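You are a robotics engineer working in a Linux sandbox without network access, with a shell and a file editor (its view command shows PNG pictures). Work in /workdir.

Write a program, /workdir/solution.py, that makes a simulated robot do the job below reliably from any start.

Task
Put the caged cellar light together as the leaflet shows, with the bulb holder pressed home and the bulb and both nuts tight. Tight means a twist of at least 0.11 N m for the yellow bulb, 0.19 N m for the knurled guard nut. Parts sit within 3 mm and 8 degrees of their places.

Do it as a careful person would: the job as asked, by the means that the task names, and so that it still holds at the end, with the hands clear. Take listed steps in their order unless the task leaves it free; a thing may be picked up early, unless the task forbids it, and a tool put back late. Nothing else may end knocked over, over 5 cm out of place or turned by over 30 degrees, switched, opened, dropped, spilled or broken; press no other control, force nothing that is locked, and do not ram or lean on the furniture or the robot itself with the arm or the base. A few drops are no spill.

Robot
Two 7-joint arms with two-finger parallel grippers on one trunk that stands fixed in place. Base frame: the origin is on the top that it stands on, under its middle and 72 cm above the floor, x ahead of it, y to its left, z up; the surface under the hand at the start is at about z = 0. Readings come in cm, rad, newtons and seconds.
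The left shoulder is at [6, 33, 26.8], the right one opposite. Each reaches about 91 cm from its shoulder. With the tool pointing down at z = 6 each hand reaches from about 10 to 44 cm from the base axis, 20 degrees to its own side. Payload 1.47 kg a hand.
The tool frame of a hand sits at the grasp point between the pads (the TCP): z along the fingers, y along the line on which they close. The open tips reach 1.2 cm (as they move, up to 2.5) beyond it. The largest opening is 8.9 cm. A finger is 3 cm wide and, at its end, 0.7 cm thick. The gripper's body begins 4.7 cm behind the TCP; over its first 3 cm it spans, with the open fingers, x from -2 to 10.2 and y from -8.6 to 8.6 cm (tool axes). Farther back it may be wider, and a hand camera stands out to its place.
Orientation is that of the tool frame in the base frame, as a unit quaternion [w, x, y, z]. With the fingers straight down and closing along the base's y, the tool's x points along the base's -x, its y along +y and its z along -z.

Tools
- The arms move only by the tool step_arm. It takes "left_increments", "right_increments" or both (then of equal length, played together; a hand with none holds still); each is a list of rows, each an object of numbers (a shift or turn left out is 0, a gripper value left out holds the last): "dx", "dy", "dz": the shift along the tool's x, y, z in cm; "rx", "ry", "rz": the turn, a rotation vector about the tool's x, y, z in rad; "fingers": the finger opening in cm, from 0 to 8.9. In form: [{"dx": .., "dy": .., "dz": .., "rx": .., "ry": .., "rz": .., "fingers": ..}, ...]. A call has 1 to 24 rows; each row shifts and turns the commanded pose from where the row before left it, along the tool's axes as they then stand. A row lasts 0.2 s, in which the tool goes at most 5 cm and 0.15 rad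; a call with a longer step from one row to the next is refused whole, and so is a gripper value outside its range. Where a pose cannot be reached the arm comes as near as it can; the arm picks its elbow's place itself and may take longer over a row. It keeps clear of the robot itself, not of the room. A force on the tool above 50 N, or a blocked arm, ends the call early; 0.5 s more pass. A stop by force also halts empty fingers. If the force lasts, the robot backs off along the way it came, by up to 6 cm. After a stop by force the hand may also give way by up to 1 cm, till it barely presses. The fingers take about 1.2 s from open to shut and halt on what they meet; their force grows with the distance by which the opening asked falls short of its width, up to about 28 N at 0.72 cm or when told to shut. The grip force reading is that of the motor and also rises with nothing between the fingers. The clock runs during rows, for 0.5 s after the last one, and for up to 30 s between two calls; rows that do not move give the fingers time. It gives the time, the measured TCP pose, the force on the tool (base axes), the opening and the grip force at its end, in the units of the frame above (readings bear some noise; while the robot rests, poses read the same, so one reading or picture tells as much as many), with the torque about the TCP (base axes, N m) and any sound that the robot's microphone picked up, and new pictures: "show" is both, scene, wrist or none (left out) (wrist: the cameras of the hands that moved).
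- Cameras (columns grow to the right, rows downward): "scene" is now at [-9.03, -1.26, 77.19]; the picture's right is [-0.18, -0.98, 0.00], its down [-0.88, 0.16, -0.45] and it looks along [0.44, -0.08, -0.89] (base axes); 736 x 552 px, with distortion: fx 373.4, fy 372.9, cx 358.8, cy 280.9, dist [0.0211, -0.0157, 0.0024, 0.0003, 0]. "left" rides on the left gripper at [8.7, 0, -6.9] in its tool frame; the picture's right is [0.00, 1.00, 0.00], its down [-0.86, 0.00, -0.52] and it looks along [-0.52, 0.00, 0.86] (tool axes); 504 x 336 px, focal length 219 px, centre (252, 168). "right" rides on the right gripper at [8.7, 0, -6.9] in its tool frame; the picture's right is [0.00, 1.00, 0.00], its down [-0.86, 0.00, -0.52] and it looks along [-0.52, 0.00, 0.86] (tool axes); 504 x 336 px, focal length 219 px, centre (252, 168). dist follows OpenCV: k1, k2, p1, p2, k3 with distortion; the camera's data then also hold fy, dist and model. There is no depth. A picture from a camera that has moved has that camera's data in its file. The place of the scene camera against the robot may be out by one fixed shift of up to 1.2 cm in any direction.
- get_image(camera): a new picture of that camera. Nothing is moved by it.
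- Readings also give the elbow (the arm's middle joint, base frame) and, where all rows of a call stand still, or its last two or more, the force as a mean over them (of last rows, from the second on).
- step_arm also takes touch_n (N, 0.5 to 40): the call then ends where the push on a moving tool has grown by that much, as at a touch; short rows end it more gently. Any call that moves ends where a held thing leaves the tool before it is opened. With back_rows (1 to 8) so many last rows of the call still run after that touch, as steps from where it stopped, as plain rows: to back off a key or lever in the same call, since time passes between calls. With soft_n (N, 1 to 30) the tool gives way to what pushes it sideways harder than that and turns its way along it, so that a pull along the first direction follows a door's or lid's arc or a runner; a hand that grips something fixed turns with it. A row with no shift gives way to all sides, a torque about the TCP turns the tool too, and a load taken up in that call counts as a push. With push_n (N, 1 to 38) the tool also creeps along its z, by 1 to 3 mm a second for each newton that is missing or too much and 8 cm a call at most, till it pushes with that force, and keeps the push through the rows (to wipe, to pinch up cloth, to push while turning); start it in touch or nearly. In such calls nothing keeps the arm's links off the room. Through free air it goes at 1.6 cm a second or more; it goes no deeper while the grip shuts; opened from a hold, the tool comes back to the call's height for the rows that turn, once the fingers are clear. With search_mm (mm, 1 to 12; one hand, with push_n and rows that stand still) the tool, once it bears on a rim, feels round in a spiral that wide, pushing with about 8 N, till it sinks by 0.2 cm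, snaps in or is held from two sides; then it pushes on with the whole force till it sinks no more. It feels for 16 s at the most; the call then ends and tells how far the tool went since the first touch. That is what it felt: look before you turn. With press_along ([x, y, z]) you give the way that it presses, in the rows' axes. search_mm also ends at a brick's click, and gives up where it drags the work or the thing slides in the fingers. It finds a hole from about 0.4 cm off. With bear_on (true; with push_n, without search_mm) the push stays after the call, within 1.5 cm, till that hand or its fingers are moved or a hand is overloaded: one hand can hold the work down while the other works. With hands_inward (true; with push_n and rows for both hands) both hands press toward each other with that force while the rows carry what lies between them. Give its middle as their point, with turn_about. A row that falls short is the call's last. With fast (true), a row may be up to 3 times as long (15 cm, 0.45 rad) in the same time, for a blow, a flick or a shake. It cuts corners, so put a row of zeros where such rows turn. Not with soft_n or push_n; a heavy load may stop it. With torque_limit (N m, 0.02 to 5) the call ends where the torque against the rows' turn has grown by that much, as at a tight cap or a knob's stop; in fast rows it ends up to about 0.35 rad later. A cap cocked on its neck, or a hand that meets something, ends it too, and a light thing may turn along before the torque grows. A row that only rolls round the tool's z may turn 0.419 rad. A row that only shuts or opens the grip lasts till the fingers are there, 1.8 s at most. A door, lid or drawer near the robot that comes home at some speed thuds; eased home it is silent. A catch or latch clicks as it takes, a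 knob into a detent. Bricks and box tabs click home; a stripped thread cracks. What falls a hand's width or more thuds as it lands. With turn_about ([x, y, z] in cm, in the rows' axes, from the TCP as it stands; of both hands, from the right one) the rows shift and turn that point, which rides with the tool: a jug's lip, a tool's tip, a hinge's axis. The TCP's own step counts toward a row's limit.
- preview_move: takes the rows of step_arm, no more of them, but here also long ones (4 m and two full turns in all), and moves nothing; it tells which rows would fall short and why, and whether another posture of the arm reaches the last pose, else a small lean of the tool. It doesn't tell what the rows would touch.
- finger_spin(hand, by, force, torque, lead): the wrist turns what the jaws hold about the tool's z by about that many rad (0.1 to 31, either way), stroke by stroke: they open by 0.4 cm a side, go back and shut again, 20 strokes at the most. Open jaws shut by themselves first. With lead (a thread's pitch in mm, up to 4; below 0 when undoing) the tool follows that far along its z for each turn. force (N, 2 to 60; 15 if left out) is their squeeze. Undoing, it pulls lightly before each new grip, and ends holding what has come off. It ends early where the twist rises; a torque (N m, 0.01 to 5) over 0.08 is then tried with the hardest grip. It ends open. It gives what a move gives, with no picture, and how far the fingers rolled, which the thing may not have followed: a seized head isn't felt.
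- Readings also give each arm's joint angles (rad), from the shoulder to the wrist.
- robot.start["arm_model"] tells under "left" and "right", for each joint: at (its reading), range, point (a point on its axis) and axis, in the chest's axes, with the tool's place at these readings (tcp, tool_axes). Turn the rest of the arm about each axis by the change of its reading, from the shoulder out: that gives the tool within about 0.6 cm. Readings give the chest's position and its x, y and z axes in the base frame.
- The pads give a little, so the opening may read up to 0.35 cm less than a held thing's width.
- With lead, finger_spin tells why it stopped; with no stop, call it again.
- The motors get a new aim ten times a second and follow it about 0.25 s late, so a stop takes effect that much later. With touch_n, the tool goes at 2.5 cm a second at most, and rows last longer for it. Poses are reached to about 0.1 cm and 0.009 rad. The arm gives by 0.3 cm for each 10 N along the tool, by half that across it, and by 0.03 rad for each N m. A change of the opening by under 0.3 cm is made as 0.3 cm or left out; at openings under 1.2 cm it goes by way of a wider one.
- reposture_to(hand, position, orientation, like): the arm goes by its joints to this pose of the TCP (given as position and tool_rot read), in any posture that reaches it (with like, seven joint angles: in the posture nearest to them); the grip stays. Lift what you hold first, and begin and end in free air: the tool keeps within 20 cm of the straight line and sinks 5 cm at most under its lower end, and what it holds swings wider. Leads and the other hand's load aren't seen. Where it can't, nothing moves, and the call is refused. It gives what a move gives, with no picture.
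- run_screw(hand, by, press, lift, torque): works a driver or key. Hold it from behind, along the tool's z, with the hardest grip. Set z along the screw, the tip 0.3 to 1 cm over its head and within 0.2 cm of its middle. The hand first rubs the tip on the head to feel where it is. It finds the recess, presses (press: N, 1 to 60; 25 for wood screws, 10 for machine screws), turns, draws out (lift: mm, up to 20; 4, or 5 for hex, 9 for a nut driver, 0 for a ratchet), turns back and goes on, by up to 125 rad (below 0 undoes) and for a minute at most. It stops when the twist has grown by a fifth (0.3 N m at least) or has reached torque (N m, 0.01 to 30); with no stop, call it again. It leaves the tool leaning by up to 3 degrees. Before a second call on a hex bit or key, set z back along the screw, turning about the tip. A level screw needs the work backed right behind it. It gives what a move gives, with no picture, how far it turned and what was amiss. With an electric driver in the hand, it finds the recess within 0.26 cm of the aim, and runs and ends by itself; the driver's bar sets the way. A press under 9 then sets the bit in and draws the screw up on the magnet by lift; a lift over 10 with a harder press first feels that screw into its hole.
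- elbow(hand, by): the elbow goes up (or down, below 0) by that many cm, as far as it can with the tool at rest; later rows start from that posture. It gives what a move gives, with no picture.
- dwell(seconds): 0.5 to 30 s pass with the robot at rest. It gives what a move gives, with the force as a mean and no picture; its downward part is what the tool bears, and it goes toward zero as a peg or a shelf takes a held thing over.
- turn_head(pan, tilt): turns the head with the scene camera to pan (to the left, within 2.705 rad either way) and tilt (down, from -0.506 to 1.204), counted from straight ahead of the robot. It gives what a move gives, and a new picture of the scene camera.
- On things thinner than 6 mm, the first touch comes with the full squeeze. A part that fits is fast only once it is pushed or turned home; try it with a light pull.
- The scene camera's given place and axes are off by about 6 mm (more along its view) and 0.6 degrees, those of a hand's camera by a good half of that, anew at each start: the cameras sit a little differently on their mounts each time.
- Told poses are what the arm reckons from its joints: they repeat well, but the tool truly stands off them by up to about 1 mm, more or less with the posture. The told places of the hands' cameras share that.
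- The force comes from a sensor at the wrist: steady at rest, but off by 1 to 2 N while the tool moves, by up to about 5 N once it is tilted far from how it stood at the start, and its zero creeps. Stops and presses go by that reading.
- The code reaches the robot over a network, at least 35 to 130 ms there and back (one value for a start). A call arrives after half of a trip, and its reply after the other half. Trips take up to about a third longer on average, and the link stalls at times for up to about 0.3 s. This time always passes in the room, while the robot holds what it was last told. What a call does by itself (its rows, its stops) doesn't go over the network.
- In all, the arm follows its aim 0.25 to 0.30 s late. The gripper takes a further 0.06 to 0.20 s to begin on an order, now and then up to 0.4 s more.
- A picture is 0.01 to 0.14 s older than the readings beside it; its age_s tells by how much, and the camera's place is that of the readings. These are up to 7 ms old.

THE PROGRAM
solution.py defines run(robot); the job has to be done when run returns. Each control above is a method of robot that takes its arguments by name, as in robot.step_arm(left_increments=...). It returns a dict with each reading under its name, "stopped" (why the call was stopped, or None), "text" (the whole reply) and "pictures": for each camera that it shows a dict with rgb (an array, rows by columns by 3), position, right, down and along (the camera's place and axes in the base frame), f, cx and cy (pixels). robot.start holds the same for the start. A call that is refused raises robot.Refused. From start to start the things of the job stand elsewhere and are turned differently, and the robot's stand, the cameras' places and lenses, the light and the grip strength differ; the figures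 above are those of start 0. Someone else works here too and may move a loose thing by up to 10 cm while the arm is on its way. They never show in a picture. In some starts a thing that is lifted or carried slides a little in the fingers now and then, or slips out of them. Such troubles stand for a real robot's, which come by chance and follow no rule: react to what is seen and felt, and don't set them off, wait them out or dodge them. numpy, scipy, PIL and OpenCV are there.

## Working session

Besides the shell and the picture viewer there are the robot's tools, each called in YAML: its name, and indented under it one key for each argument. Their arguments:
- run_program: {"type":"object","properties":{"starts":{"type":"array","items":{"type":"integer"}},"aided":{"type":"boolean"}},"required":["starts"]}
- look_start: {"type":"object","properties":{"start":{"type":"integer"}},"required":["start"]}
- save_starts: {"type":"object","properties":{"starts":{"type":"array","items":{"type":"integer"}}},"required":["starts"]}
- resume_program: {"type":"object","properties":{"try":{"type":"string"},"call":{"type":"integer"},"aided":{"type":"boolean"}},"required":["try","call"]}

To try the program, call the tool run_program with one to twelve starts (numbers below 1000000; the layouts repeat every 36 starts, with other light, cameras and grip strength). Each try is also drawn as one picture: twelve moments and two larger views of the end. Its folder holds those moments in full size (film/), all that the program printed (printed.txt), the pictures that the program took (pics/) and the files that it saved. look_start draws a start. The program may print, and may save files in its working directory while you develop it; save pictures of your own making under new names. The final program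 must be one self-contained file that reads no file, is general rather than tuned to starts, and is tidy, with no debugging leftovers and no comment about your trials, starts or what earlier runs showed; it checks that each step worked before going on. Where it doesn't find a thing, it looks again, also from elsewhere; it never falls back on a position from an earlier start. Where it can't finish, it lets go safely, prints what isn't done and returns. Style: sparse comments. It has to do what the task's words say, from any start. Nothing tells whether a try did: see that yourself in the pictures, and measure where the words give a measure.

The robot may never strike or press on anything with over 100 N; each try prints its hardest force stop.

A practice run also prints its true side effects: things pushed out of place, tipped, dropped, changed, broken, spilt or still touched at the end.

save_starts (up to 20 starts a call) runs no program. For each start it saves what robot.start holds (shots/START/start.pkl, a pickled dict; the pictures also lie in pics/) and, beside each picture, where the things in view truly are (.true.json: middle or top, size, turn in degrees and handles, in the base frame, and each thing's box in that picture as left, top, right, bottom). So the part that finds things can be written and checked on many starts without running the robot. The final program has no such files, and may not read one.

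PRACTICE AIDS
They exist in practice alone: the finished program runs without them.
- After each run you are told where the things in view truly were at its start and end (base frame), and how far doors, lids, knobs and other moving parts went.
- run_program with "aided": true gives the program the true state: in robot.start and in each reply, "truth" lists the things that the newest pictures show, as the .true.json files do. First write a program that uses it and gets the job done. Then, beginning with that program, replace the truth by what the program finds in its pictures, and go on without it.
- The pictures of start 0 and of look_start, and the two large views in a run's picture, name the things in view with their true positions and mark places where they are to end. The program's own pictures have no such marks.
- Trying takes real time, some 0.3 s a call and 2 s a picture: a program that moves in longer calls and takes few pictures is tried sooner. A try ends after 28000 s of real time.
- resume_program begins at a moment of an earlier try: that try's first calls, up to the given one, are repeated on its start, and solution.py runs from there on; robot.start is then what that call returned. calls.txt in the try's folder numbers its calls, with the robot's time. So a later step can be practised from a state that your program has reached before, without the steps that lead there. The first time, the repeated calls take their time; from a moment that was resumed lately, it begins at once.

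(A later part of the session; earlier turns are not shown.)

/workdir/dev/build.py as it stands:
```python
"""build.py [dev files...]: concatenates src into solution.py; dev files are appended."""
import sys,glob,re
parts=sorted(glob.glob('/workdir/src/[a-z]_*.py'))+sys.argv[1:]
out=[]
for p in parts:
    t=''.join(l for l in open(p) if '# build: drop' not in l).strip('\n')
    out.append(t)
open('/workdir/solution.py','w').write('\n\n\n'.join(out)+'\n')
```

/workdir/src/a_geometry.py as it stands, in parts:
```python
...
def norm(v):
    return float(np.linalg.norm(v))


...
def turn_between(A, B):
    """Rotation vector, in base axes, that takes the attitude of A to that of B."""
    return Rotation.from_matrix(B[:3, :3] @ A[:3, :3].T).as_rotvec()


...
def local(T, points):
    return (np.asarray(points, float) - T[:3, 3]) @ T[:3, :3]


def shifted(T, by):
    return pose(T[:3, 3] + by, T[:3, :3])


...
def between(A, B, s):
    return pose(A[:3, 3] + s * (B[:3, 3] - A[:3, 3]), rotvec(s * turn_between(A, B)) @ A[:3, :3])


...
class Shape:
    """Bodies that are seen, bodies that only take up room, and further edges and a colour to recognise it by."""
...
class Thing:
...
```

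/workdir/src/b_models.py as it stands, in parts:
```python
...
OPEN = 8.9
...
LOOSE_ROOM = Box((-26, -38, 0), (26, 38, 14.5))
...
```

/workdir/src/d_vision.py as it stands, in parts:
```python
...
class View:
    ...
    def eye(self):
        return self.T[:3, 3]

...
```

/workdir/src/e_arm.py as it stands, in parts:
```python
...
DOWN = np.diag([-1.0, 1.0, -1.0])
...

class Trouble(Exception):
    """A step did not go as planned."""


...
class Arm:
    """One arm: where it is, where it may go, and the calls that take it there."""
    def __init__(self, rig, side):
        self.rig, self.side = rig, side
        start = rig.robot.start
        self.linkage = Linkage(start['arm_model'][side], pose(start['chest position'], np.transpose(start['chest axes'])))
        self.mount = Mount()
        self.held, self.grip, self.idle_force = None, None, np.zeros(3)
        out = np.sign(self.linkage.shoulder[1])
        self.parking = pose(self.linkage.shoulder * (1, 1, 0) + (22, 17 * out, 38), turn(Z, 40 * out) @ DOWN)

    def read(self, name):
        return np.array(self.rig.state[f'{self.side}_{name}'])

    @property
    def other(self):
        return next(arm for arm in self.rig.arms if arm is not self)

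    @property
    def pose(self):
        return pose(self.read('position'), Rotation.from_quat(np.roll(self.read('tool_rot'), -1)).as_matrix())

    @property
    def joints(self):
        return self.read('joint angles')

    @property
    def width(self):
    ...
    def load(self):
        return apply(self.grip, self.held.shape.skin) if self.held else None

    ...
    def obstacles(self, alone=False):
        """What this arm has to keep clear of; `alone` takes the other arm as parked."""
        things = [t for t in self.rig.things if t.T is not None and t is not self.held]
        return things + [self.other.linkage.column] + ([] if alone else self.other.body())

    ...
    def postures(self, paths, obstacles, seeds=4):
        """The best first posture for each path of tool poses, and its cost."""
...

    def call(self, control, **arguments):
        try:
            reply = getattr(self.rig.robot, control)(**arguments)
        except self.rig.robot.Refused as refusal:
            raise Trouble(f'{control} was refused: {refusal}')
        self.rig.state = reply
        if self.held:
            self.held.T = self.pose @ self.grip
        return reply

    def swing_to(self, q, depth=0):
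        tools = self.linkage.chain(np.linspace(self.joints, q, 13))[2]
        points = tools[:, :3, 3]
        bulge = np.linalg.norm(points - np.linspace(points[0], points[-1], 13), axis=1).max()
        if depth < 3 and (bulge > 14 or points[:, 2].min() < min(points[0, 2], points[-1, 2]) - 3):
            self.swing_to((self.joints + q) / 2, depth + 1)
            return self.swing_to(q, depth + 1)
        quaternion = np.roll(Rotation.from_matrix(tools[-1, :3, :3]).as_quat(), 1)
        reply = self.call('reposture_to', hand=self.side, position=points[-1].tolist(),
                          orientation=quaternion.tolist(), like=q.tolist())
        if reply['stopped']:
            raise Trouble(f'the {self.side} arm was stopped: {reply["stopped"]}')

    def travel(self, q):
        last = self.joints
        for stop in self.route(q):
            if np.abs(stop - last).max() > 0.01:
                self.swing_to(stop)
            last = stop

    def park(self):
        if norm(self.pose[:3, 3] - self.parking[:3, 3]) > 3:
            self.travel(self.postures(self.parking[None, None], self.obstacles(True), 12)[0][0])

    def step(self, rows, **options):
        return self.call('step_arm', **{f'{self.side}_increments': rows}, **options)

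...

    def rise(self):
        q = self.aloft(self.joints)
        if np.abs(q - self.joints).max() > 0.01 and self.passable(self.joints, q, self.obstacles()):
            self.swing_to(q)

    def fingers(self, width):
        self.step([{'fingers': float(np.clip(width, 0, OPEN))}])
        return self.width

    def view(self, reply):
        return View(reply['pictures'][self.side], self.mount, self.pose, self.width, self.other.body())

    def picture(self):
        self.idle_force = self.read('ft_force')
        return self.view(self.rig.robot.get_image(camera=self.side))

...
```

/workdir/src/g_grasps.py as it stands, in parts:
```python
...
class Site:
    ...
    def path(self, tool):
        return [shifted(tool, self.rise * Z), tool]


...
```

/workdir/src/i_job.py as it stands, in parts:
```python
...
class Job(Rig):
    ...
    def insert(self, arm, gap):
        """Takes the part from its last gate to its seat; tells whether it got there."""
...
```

```bash
cd /workdir && grep -h "STOP" runs/016*/log.txt | head -2 | cut -c100-600; ls runs/016*; head -c 1500 runs/016*/calls.txt; echo; cat runs/017*/log.txt | head -40 | cut -c1-200; cat dev/r2.py
```

```text
 stopped in row 5 (right hand): the force on the tool changed by as much as was asked; the commanded pose now lies on the row's line, as far along as the tool got
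P stopped in row 2 (right hand): the force on the tool changed by as much as was asked; the commanded pose now lies on the row's line, as far along as the tool got
calls.txt
film
film.png
log.txt
o001_loc_bulb_holder.jpg
o002_sight_bulb_holder.jpg
o003_sight_bulb_holder.jpg
o004_sight_bulb_holder.jpg
o005_sight_bulb_holder.jpg
o006_sight_bulb_holder.jpg
o007_sight_bulb_holder.jpg
o008_sight_bulb_holder.jpg
o009_sight_bulb_holder.jpg
o010_sight_bulb_holder.jpg
o011_sight_bulb_holder.jpg
o012_sight_bulb_holder.jpg
o013_sight_bulb_holder.jpg
o014_sight_bulb_holder.jpg
o015_sight_bulb_holder.jpg
pics
printed.txt
snap_explored.pkl
solution.py
1 3.4 s reposture_to
2 5.1 s reposture_to
3 5.2 s get_image
4 10.6 s reposture_to
5 10.7 s get_image
6 12.8 s reposture_to
7 12.9 s get_image
8 14.5 s reposture_to
9 14.6 s get_image
10 20.5 s reposture_to
11 23.6 s reposture_to
12 23.6 s get_image
13 25.2 s reposture_to
14 25.3 s get_image
15 26.7 s reposture_to
16 26.8 s get_image
17 28.9 s reposture_to
18 28.9 s get_image
19 60.9 s reposture_to
20 61.0 s get_image
21 65.5 s reposture_to
22 66.5 s reposture_to
23 66.6 s get_image
24 69.5 s reposture_to
25 74.0 s reposture_to
26 74.9 s reposture_to
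27 75.0 s get_image
28 78.0 s reposture_to
29 79.5 s step_arm
30 80.5 s reposture_to
31 81.4 s reposture_to
32 82.5 s reposture_to
33 82.6 s get_image
34 85.2 s step_arm
35 86.6 s step_arm
36 87.8 s step_arm
37 89.5 s step_arm
38 91.1 s step_arm
39 91.1 s get_image
40 92.5 s reposture_to
41 93.6 s reposture_to
42 94.8 s reposture_to
43 101.8 s reposture_to
44 101.9 s get_image
45 102.0 s get_image
46 103.8 s step_arm
47 103.9 s get_image
48 104.0 s get_image
49 105.9 s step_arm
50 123.1 s step_arm
51 124.0 s step_arm
52 125.0 s step_arm
53 125.8 s step_arm
54 126.8 s step_arm
55 126.9 s get_image
56 127.0 s get_image
57 128.2 s step_arm
58 128.2 s get_image
59 128.3 s get_image
60 129.7 s step_arm
61 129.7 s get_image
62 129.8 s get_image
63 131.7 s step_arm
64 148.9 s step_arm
65 149.8 s step_arm
66 151.1 s step_arm
67 151.9 s step_arm
68 152.9 s step_arm
69 152.9 s get_image
70 153.0 s get_image
71 154.3 s step_arm
72 154.4 s ge
(0, 0, 0) 1 {} err [ 0.01 -0.04  0.02] [ 0.11 -0.23 -0.11] dq [0. 2. 0. 0. 0. 0. 2.]
(0, 0, 0) 1 {} err [ 0.01 -0.04  0.02] [ 0.11 -0.23 -0.11] dq [0. 0. 0. 0. 0. 0. 0.]
(0, 0, -0.3) 1 {} err [-0.01 -0.05 -0.05] [ 0.   -0.23 -0.11] dq [-2.  0.  0.  9.  0. -9.  0.]
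(0, 0, -0.3) 1 {} err [ 0.01 -0.03 -0.05] [ 0.11 -0.23 -0.11] dq [  0.   2.  -2.   8.   0. -10.   0.]
(0, 0, -0.3) 1 {} err [0.04 0.   0.04] [ 0.11 -0.23 -0.11] dq [ 0.  0.  0.  7. -2. -7.  0.]
(0, 0, -0.3) 1 {} err [ 0.01  0.   -0.04] [ 0.   -0.23 -0.11] dq [-2.  0. -2.  9.  0. -9.  0.]
(0, 0, -0.3) 1 {} err [ 0.01 -0.06 -0.04] [ 0.   -0.23 -0.11] dq [ 0.  1.  0.  9.  0. -9.  0.]
(0.05, 0, 0) 1 {} err [-0.03 -0.04 -0.01] [ 0.11 -0.23 -0.11] dq [ 0. -1.  0.  0.  0.  0.  0.]
(0.05, 0, 0) 1 {} err [-0.09 -0.04 -0.01] [ 0.11 -0.23 -0.11] dq [0. 0. 0. 0. 0. 0. 0.]
(0.05, 0, 0) 1 {} err [-0.02 -0.03 -0.03] [ 0.11 -0.23 -0.11] dq [ 0.  3. -1. -2.  0. -1. -3.]
(0.05, 0, 0) 1 {} err [ 0.02  0.03 -0.03] [ 0.   -0.23  0.  ] dq [ 0.  4.  0. -4.  0.  0.  0.]
(-0.05, 0, 0) 1 {} err [-0.   -0.02 -0.04] [ 0.11 -0.23 -0.11] dq [ 0. -2.  0.  2.  0.  0.  0.]
(-0.05, 0, 0) 1 {} err [-0.03  0.01 -0.02] [ 0.11 -0.23 -0.11] dq [ 0. -4.  1.  2.  0.  0.  1.]
(-0.05, 0, 0) 1 {} err [ 0.02  0.   -0.02] [ 0.11 -0.23 -0.11] dq [0. 0. 0. 0. 0. 0. 0.]
(-0.05, 0, 0) 1 {} err [-0.03  0.04 -0.02] [ 0.11 -0.23 -0.11] dq [ 0. -1.  2.  2.  0.  0.  4.]
(0, 0.05, 0) 1 {} err [-0.03 -0.02 -0.02] [ 0.11 -0.23 -0.11] dq [ 0.  0.  0.  0.  0.  0. -2.]
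(0, 0.05, 0) 1 {} err [-0.03  0.03 -0.05] [ 0.   -0.23 -0.11] dq [ 2.  3.  0. -2.  2.  0.  2.]
(0, 0.05, 0) 1 {} err [-0.03 -0.03 -0.05] [ 0.11 -0.23 -0.11] dq [0. 0. 0. 0. 0. 0. 0.]
(0, -0.05, 0) 1 {} err [-0.03  0.02 -0.05] [ 0.11 -0.23 -0.11] dq [0. 0. 0. 0. 0. 0. 0.]
(0, -0.05, 0) 1 {} err [-0.03 -0.05 -0.04] [ 0.11 -0.23 -0.11] dq [-2. -3.  0.  3. -2.  0. -2.]
(0, -0.05, 0) 1 {} err [-0.04  0.01 -0.04] [ 0.11 -0.23 -0.11] dq [ 0.  0.  0. -1.  0.  0.  0.]
(0, 0, -0.3) 1 {} err [-0.03  0.    0.05] [ 0.11 -0.23 -0.11] dq [ 0.  1. -2.  7.  0. -6.  0.]
(0, 0, -0.3) 1 {} err [0.   0.03 0.  ] [ 0.11 -0.23 -0.11] dq [  0.   2.   0.   7.   0. -10.   0.]
(0.1, 0, -0.3) 1 {} err [-0.02 -0.01 -0.01] [ 0.   -0.23 -0.11] dq [-2.  2. -3.  7. -1. -9. -2.]
(-0.1, 0, -0.3) 1 {} err [-0.02  0.02 -0.03] [ 0.   -0.23 -0.11] dq [ 0. -2.  2. 10.  0. -9.  2.]
(0, 0.1, -0.3) 1 {} err [ 0.02 -0.06 -0.01] [ 0.11 -0.23 -0.11] dq [  0.   4.  -2.   7.   0. -10.   0.]
(0, -0.1, -0.3) 1 {} err [ 0.01  0.03 -0.02] [ 0.   -0.23 -0.11] dq [ 0.  0.  0.  9. -2. -9.  0.]
(0, 0, 0.5) 1 {} err [-0.02  0.02  0.  ] [ 0.11 -0.23 -0.11] dq [  0.  -4.   2. -12.   2.  16.   0.]
(0, 0, -0.5) 1 {} err [ 0.   -0.03  0.01] [ 0.11 -0.23 -0.11] dq [ -1.   2.  -2.  12.  -2. -14.  -2.]
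(0, 0, 0.5) 1 {} err [-0.02 -0.04  0.  ] [ 0.11 -0.23 -0.11] dq [  0.  -4.   2. -12.   2.  14.   0.]
(0, 0, -0.5) 1 {} err [ 0.03 -0.03  0.  ] [ 0.11 -0.23 -0.11] dq [  0.   4.  -2.  12.  -2. -14.   0.]
(0, 0, -0.6) 5 {'touch_n': 6} err [-0.01 -0.02  0.02] [ 0.   -0.23 -0.11] dq [ -2.   2.   0.  16.   0. -18.   2.]
(0, 0, -0.6) 5 {'touch_n': 6} err [0.03 0.01 0.05] [ 0.   -0.23 -0.11] dq [  0.   5.  -2.  12.   0. -17.  -2.]
(0, 0, -0.6) 5 {'touch_n': 6} err [ 0.03  0.02 -0.02] [ 0.11 -0.23 -0.11] dq [ -2.   3.  -2.  17.  -2. -21.   0.]
(0, 0, -0.6) 5 {'touch_n': 6} err [ 0.01 -0.04 -0.01] [ 0.   -0.23 -0.11] dq [  0.   4.  -3.  14.  -2. -17.   0.]
(0, 0, 0) 3 {} err [ 0.01 -0.03  0.  ] [ 0.11 -0.23 -0.11] dq [0. 0. 0. 0. 0. 0. 0.]
(0, 0, 0) 3 {} err [ 0.01 -0.03  0.  ] [ 0.11 -0.23 -0.11] dq [0. 0. 0. 0. 0. 0. 0.]
(0, 0, 0) 3 {} err [ 0.01 -0.03  0.  ] [ 0.11 -0.23 -0.11] dq [0. 0. 0. 0. 0. 0. 0.]
def run(robot):
    job=Job(robot); arm=job.arms[1]
    job.canopy=Thing(Shape(hull=[LOOSE_ROOM]),pose((31,-11,0)))
    arm.other.park()
    T=pose((31,-11,30),DOWN); arm.travel(arm.postures(T[None,None],arm.obstacles(),12)[0][0])
    cmd=T[:3,3].copy(); q=arm.joints
    def go(d,n=1,**k):
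        nonlocal q
        v=np.array(d)@DOWN/n; arm.step([dict(dx=v[0],dy=v[1],dz=v[2])]*n,**k); cmd[:]+=d
        log(d,n,k,'err',arm.pose[:3,3]-cmd,np.degrees(turn_between(T,arm.pose)),'dq',(arm.joints-q)*1000); q=arm.joints
    for d in [(0,0,0)]*2+[(0,0,-.3)]*5+[(.05,0,0)]*4+[(-.05,0,0)]*4+[(0,.05,0)]*3+[(0,-.05,0)]*3+[(0,0,-.3)]*2+[(.1,0,-.3),(-.1,0,-.3),(0,.1,-.3),(0,-.1,-.3),(0,0,.5),(0,0,-.5),(0,0,.5),(0,0,-.5)]: go(d)
    for k in range(4): go((0,0,-.6),5,touch_n=6)
    for k in range(3): go((0,0,0),3)
```

```bash
cd /workdir && cat runs/007*/printed.txt | cut -c1-700 | head -60
```

```text
rep left [30 25 30] err [-0.01  0.03 -0.02] q [ 0.75 -0.84 -0.29  2.48 -0.21  1.48 -2.57] dq [ 0.   -0.01 -0.    0.   -0.   -0.    0.  ] fk [-0.04 -0.01 -0.03] dt 1.8 None
rep right [ 36.2 -26.   16. ] err [-0.02  0.05 -0.05] q [-0.89 -0.91  1.02  2.63  0.79  1.23  2.71] dq [ 0.    0.01 -0.    0.   -0.01 -0.01  0.  ] fk [ 0.03 -0.06  0.03] dt 1.4 None
right grip 0 3.56 26.4 None
gripped t 6.7 [36.14, -25.97, 6.59] F [-0.3, -0.1, 0.5] M [0.02, -0.04, -0.01] w 3.56 26.4 None []
go [ 36.2 -26.    8.6] t 8.1 [36.19, -25.99, 8.62] F [-0.2, -0.4, -0.4] M [0.05, -0.04, -0.02] w 3.56 26.8 None []
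go [ 31.2 -11.   12. ] t 10.9 [31.22, -10.96, 11.95] F [-0.3, 0.1, -0.6] M [-0.02, -0.05, -0.01] w 3.56 27.3 None []
go [ 31.2 -11.   10.2] t 12.6 [31.19, -10.98, 10.19] F [0.0, -0.2, -0.4] M [0.04, 0.0, -0.01] w 3.56 27.4 None []
go [ 31.2 -11.   10. ] t 13.4 [31.21, -10.98, 10.05] F [-0.1, -0.6, -0.5] M [0.08, -0.01, -0.01] w 3.56 27.0 None []
go [ 31.2 -11.    9.8] t 14.2 [31.19, -10.99, 9.87] F [-0.6, -0.3, 2.3] M [0.05, 0.03, -0.03] w 3.56 27.3 None []
go [ 31.2 -11.    9.6] t 15.0 [31.18, -10.96, 9.78] F [-1.2, -0.2, 3.4] M [0.04, 0.02, -0.04] w 3.56 26.7 None []
go [ 31.2 -11.    9.4] t 15.8 [31.21, -10.99, 9.66] F [-2.2, -0.5, 6.1] M [0.01, 0.07, -0.06] w 3.56 26.8 None []
go [ 31.2 -11.    9.2] t 16.6 [31.21, -10.97, 9.49] F [-2.9, -0.9, 7.1] M [0.04, 0.08, -0.1] w 3.56 26.6 None []
go [ 31.2 -11.    9. ] t 17.5 [31.23, -10.96, 9.4] F [-4.2, -1.5, 11.1] M [-0.01, 0.12, -0.09] w 3.56 27.0 None []
go [ 31.2 -11.    8.8] t 18.3 [31.33, -10.96, 9.32] F [-3.4, -2.2, 14.2] M [-0.05, 0.12, -0.07] w 3.56 26.9 None []
go [ 31.2 -11.    8.6] t 19.1 [31.34, -10.97, 9.28] F [-3.0, -1.7, 15.9] M [-0.02, 0.1, -0.07] w 3.56 27.0 None []
go [ 31.2 -11.    8.4] t 19.9 [31.36, -10.96, 9.24] F [-4.4, -3.5, 19.1] M [-0.1, -0.02, -0.04] w 3.56 27.0 None []
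push t 22.5 [31.32, -10.96, 8.76] F [-10.3, -4.0, 28.8] M [-0.14, 0.14, -0.03] w 3.56 26.6 None ['heard: snap']
right grip 6 5.96 0.0 None
go [ 31.2 -11.   14. ] t 25.8 [31.13, -11.01, 12.89] F [0.0, -0.1, -0.1] M [0.0, -0.01, -0.02] w 5.96 0.1 None []
collar
right grip 0 4.68 27.2 None
gripped t 31.0 [43.42, -23.62, 2.56] F [-0.1, 0.0, 0.4] M [-0.01, -0.01, 0.0] w 4.68 27.2 None []
go [ 31.2 -11.   12. ] t 34.4 [31.09, -11.1, 11.92] F [-0.3, -0.2, -0.4] M [0.04, -0.04, 0.0] w 4.68 26.8 None []
go [ 31.2 -11.    8.7] t 37.0 [31.19, -11.01, 8.83] F [-0.2, -0.1, 0.8] M [0.03, -0.02, -0.01] w 4.68 26.6 stopped in row 9 (right hand): the force on the tool changed by as much as was asked; the commanded pose now lies on the row's line, as far along as the tool got ["stopped in row 9 (right hand): the force on the tool changed by as much as was asked; the commanded pose now lies on the row's line, as far along as the tool got"]
right grip 6.5 6.48 0.0 None
go [ 31.2 -11.   14. ] t 39.5 [31.16, -11.1, 14.07] F [0.1, 0.0, 0.3] M [-0.01, 0.0, 0.0] w 6.48 0.0 None []
bulb
rep right [ 43.1 -47.2  17.4] err [-0.02 -0.06  0.02] q [-0.87  0.12  0.23  2.11  0.49  1.37  0.72] dq [-0.04  0.    0.05 -0.   -0.01 -0.    0.01] fk [-0.01 -0.01 -0.02] dt 3.2 None
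go [ 43.1  -44.79   9.25] t 45.5 [43.04, -44.77, 9.21] F [-0.9, -0.8, -0.3] M [0.15, -0.11, -0.14] w 6.48 0.1 None []
go [ 43.1  -39.92   2.91] t 49.5 [43.25, -40.34, 3.68] F [0.2, 0.2, 3.0] M [0.14, 0.0, -0.12] w 6.48 0.5 stopped in row 3 (right hand): the force on the tool changed by as much as was asked; the commanded pose now lies on the row's line, as far along as the tool got ["stopped in row 3 (right hand): the force on the tool changed by as much as was asked; the commanded pose now lies on the row's line, as far along as the tool got"]
right grip 0 4.08 27.7 None
gripped t 51.4 [43.1, -40.66, 3.98] F [-4.8, -2.6, 12.8] M [0.09, 0.27, -0.05] w 4.08 27.7 None []
go [ 43.1  -39.92  16.91] t 53.0 [42.79, -40.01, 16.87] F [-0.6, -0.5, -0.3] M [0.11, -0.1, -0.11] w 4.08 27.3 None []
[[ -0.    -1.     0.    31.2 ]
 [ -0.71   0.    -0.71 -10.09]
 [  0.71  -0.    -0.71  16.5 ]
 [  0.     0.     0.     1.  ]]
rep right [ 31.7 -11.8  22.5] err [0.02 0.   0.06] q [-0.05 -0.34  0.23  2.5   0.81  1.4  -2.26] dq [ 0.04  0.   -0.03 -0.   -0.01 -0.    0.01] fk [0.02 0.04 0.04] dt 4.4 None
go [ 31.65 -11.78  16.5 ] t 58.4 [31.64, -11.74, 16.56] F [-1.3, -0.8, 0.8] M [0.02, -0.25, -0.2] w 4.08 27.1 None []
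go [ 31.65 -11.78  12.5 ] t 59.8 [31.71, -11.79, 15.87] F [-0.6, -1.4, 1.5] M [0.1, -0.08, -0.11] w 4.08 27.0 stopped in row 4 (right hand): the force on the tool changed by as much as was asked; the commanded pose now lies on the row's line, as far along as the tool got ["stopped in row 4 (right hand): the force on the tool changed by as much as was asked; the commanded pose now lies on the row's line, as far along as the tool got"]
right grip 7 6.96 0.1 None
go [ 33.83 -15.46  20.11] t 62.5 [33.75, -15.54, 20.06] F [-0.7, -0.5, 0.9] M [0.0, -0.15, -0.12] w 6.96 0.0 None []
rep right [ 31.2 -11.   24. ] err [0.01 0.01 0.  ] q [ 0.58 -0.48  0.12  2.45  0.06  1.16 -2.48] dq [ 0.02  0.   -0.01 -0.   -0.01  0.    0.01] fk [-0.02  0.03  0.01] dt 1.6 None
go [ 31.2 -11.   20. ] t 65.1 [31.23, -11.02, 19.99] F [0.0, 0.2, 0.3] M [-0.03, -0.02, 0.0] w 6.96 0.2 None []
```

```bash
cd /workdir && cat > dev/r3.py <<'EOF'
def run(robot):
    job=Job(robot); arm=job.arms[1]
    job.canopy=Thing(Shape(hull=[LOOSE_ROOM]),pose((31,-11,0)))
    arm.other.park()
    T=pose((31,-11,18),DOWN); arm.travel(arm.postures(T[None,None],arm.obstacles(),12)[0][0])
    arm.step([dict(dz=6)]*0+[dict(dz=2)]*3)
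    out=[]
    for d in [(0,.02)]*14+[(.02,0)]*14:
        arm.step([dict(dx=d[0],dy=d[1]),{}]); v=arm.picture(); out.append((d,v.rgb,v.told,arm.pose))
    _pk.dump(out,open('steps.pkl','wb'))
EOF
python dev/build.py dev/hooks.py dev/r3.py
```

```text
(no output)
```

run_program:
  starts: [21]

```text
start 21: the program ran to its end; ended at 41 s after 59 calls; force stops 0; side effects: none; picture: runs/018_start21/film.png
truly, at the start (base frame, cm): copper collar middle [43.6, -23.5, 0.8], turned 114.0 degrees; globe gasket middle [26.2, 13.8, 2.3], turned -90.0 degrees; glass globe middle [16.4, -1.9, 5.6], turned 15.0 degrees; wire guard middle [36.0, 9.0, 7.7], turned -90.0 degrees; porcelain bulb holder middle [36.2, -26.0, 4.2], turned -90.0 degrees; yellow bulb middle [43.1, -37.7, 1.7], turned 40.0 degrees; knurled guard nut middle [22.6, -42.7, 0.8], turned -17.0 degrees; knurled guard nut middle [37.4, -40.5, 2.0], turned 155.0 degrees; light base middle [31.8, -11.0, 3.9], turned -90.0 degrees; light parts board middle [31.2, -11.0, 1.6], turned -90.0 degrees; cellar light leaflet middle [59.5, -6.8, 13.3], turned -90.0 degrees
truly, at the end (base frame, cm): copper collar middle [43.6, -23.5, 0.8], turned 114.0 degrees; globe gasket middle [26.2, 13.8, 2.3], turned -90.0 degrees; glass globe middle [16.4, -1.9, 5.6], turned 15.0 degrees; wire guard middle [36.0, 9.0, 7.7], turned -90.0 degrees; porcelain bulb holder middle [36.2, -26.0, 4.2], turned -90.0 degrees; yellow bulb middle [43.1, -37.7, 1.7], turned 40.0 degrees; knurled guard nut middle [22.6, -42.7, 0.8], turned -17.0 degrees; knurled guard nut middle [37.4, -40.5, 2.0], turned 155.0 degrees; light base middle [31.8, -11.0, 3.9], turned -90.0 degrees; light parts board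 middle [31.2, -11.0, 1.6], turned -90.0 degrees; cellar light leaflet middle [59.5, -6.8, 13.3], turned -90.0 degrees; fan cap middle [25.5, 41.4, 1.6], turned -90.0 degrees; fan wheel middle [31.5, 40.3, 2.2], turned -90.0 degrees; slide carrier middle [37.0, 39.3, 3.3], turned 0.0 degrees; projector base middle [29.3, 61.7, 5.9], turned -90.0 degrees; projector lamp middle [34.8, 31.3, 4.6], turned -90.0 degrees
```

```bash
cd /workdir && cat > dev/t_steps.py <<'EOF'
import sys,pickle; sys.path.insert(0,'/workdir/src')
from d_vision import *
np.set_printoptions(precision=2,suppress=True,linewidth=200)
o=pickle.load(open('runs/018_start21/steps.pkl','rb'))
g=lambda im:cv2.GaussianBlur(cv2.cvtColor(im,cv2.COLOR_RGB2GRAY).astype(np.float32),(0,0),1)
P=np.array([31.2,-11,5.5]); T0=o[0][2]; cmd=np.zeros(2)
pr=lambda T,P:local(T,P)[:2]/local(T,P)[2]*219+(252,168)
c=pr(T0,P); print(c); x,y=c.astype(int)
mask=np.zeros((336,504),np.uint8); mask[y-35:y+25,x-40:x+40]=1
for k,(d,im,T,tool) in enumerate(o):
    if k: cmd+=d
    W=np.eye(2,3,dtype=np.float32); _,W=cv2.findTransformECC(g(o[0][1])[y-35:y+25,x-40:x+40],g(im)[y-35:y+25,x-40:x+40],W,cv2.MOTION_TRANSLATION,(3,100,1e-6))
    Tc=shifted(T0,o[0][3][:3,:2]@cmd)
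    print(k,'seen',W[:,2],'told',pr(T,P)-c,'cmd',pr(Tc,P)-c)
EOF
python dev/t_steps.py
```

```text
[253.29 176.  ]
0 seen [ 0. -0.] told [0. 0.] cmd [0. 0.]
1 seen [0.02 0.03] told [0.02 0.02] cmd [-0.27  0.  ]
2 seen [0.02 0.02] told [0.02 0.02] cmd [-0.55  0.  ]
3 seen [-1.34 -0.25] told [-1.4  -0.26] cmd [-0.82  0.  ]
4 seen [-1.26 -0.28] told [-1.4  -0.26] cmd [-1.09  0.  ]
5 seen [-1.26 -0.28] told [-1.4  -0.26] cmd [-1.37  0.  ]
6 seen [-1.28 -0.28] told [-1.39 -0.26] cmd [-1.64  0.  ]
7 seen [-1.27 -0.28] told [-1.39 -0.26] cmd [-1.91  0.  ]
8 seen [-2.92  0.6 ] told [-3.    0.54] cmd [-2.19  0.  ]
9 seen [-2.87  0.66] told [-2.86  0.54] cmd [-2.46  0.  ]
10 seen [-2.88  0.66] told [-2.98  0.54] cmd [-2.73  0.  ]
11 seen [-2.86  0.64] told [-2.85  0.54] cmd [-3.01  0.  ]
12 seen [-2.9   0.63] told [-3.    0.54] cmd [-3.28  0.  ]
13 seen [-4.19  0.43] told [-4.6   0.54] cmd [-3.55  0.  ]
14 seen [-4.08  0.41] told [-4.46  0.45] cmd [-3.55  0.23]
15 seen [-4.13  0.44] told [-4.46  0.45] cmd [-3.55  0.46]
16 seen [-4.1   0.43] told [-4.47  0.45] cmd [-3.55  0.69]
17 seen [-4.1   0.43] told [-4.46  0.45] cmd [-3.54  0.91]
18 seen [-3.13  1.87] told [-3.1   1.73] cmd [-3.54  1.14]
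19 seen [-3.12  1.82] told [-3.09  1.75] cmd [-3.54  1.37]
20 seen [-3.13  1.83] told [-3.1   1.75] cmd [-3.54  1.6 ]
21 seen [-3.15  1.83] told [-3.1   1.75] cmd [-3.54  1.82]
22 seen [-3.13  1.85] told [-3.1   1.75] cmd [-3.54  2.05]
23 seen [-3.35  3.1 ] told [-3.39  2.84] cmd [-3.53  2.27]
24 seen [-3.37  3.09] told [-3.36  2.84] cmd [-3.53  2.5 ]
25 seen [-3.36  3.04] told [-3.38  2.84] cmd [-3.53  2.73]
26 seen [-3.35  3.06] told [-3.38  2.84] cmd [-3.53  2.95]
27 seen [-3.38  3.05] told [-3.38  2.84] cmd [-3.53  3.18]
```

```bash
cd /workdir
python - <<'EOF'
import re
p='src/e_arm.py'; s=open(p).read()
s=s.replace("""        self.held, self.grip, self.idle_force = None, None, np.zeros(3)
""","""        self.held, self.grip, self.aimed, self.idle_force = None, None, self.pose, np.zeros(3)
""")
s=s.replace("""    @property
    def load(self):""","""    @property
    def push(self):
        return self.read('ft_force') - self.idle_force

    @property
    def load(self):""")
s=s.replace("""    def call(self, control, **arguments):
        try:
            reply = getattr(self.rig.robot, control)(**arguments)
        except self.rig.robot.Refused as refusal:
            raise Trouble(f'{control} was refused: {refusal}')
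        self.rig.state = reply
        if self.held:
            self.held.T = self.pose @ self.grip
        return reply
""","""    def call(self, control, goal, **arguments):
        \"\"\"Works a control that is to end at the goal, and keeps track of the pose that the arm is told to hold.\"\"\"
        try:
            self.rig.state = getattr(self.rig.robot, control)(**arguments)
        except self.rig.robot.Refused as refusal:
            raise Trouble(f'{control} was refused: {refusal}')
        now, way = self.pose, goal[:3, 3] - self.aimed[:3, 3]
        likely = shifted(now, -now[:3, :3] @ (GIVE * (self.push @ now[:3, :3])))
        if self.rig.state['stopped'] and norm(way) > 0.01:
            goal = between(self.aimed, goal, (now[:3, 3] - self.aimed[:3, 3]) @ way / norm(way) ** 2)
        lost = norm(goal[:3, 3] - likely[:3, 3]) > 0.18 or norm(turn_between(goal, now)) > 0.025
        self.aimed = goal if not lost else likely if norm(self.push) > 3 else now
        if self.held:
            self.held.T = now @ self.grip
        return self.rig.state['stopped']
""")
s=s.replace("""        reply = self.call('reposture_to', hand=self.side, position=points[-1].tolist(),
                          orientation=quaternion.tolist(), like=q.tolist())
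        if reply['stopped']:
            raise Trouble(f'the {self.side} arm was stopped: {reply["stopped"]}')
""","""        stopped = self.call('reposture_to', tools[-1], hand=self.side, position=points[-1].tolist(),
                            orientation=quaternion.tolist(), like=q.tolist())
        if stopped:
            raise Trouble(f'the {self.side} arm was stopped: {stopped}')
""")
a=s.index("    def step(self, rows"); b=s.index("    def rise(self)")
s=s[:a]+'''    def follow(self, path, **options):
        """Takes the tool through the poses, one to a row; tells why it was stopped, if it was."""
        for k in range(0, len(path), 24):
            stops = [self.aimed, *path[k:k + 24]]
            rows = [np.r_[local(a, b[:3, 3]), turn_between(a, b) @ a[:3, :3]].round(6) for a, b in zip(stops, stops[1:])]
            rows = [dict(zip(('dx', 'dy', 'dz', 'rx', 'ry', 'rz'), row.tolist())) for row in rows]
            stopped = self.call('step_arm', stops[-1], **{f'{self.side}_increments': rows}, **options)
            if stopped:
                return stopped

    def move(self, goal, stride=2.0, **options):
        count = int(max(norm(goal[:3, 3] - self.aimed[:3, 3]) / stride, norm(turn_between(self.aimed, goal)) / 0.1)) + 1
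        return self.follow([between(self.aimed, goal, (k + 1) / count) for k in range(count)], **options)

    def lift(self, by, stride=1.0, **options):
        return self.move(shifted(self.aimed, by * Z), stride, **options)

    def press(self, force, **options):
        self.follow([self.aimed] * 6, push_n=force, press_along=(-self.aimed[2, :3]).tolist(), **options)

    def unload(self):
        """Takes back the give of the arm after it has pushed."""
        for _ in range(2):
            if norm(self.push) > 3:
                self.move(pose(self.pose[:3, 3], self.aimed[:3, :3]), 0.3)

'''+s[b:]
s=s.replace("""        self.step([{'fingers': float(np.clip(width, 0, OPEN))}])
""","""        self.call('step_arm', self.aimed, **{f'{self.side}_increments': [{'fingers': float(np.clip(width, 0, OPEN))}]})
""")
s=s.replace("""        self.idle_force = self.read('ft_force')
        return self.view(""","""        return self.view(""")
s=s.replace("""        stopped = self.call('reposture_to'""","""        stopped = self.call('reposture_to'""")
s=s.replace("""            raise Trouble(f'the {self.side} arm was stopped: {stopped}')
""","""            raise Trouble(f'the {self.side} arm was stopped: {stopped}')
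        self.idle_force = self.read('ft_force')
""")
s=s.replace("""

class Trouble""","""GIVE = np.array([0.015, 0.015, 0.03])


class Trouble""",1)
open(p,'w').write(s)
EOF
sed -n 1,12p src/e_arm.py
```

```text
from d_vision import *  # build: drop

DOWN = np.diag([-1.0, 1.0, -1.0])
CAMERA = pose((8.7, 0, -6.9), np.array([[0, 1, 0], [-0.856, 0, -0.517], [-0.517, 0, 0.856]]).T)
GIVE = np.array([0.015, 0.015, 0.03])


class Trouble(Exception):
    """A step did not go as planned."""


def spare_room(points, needs, obstacles, enough=2.0):
```

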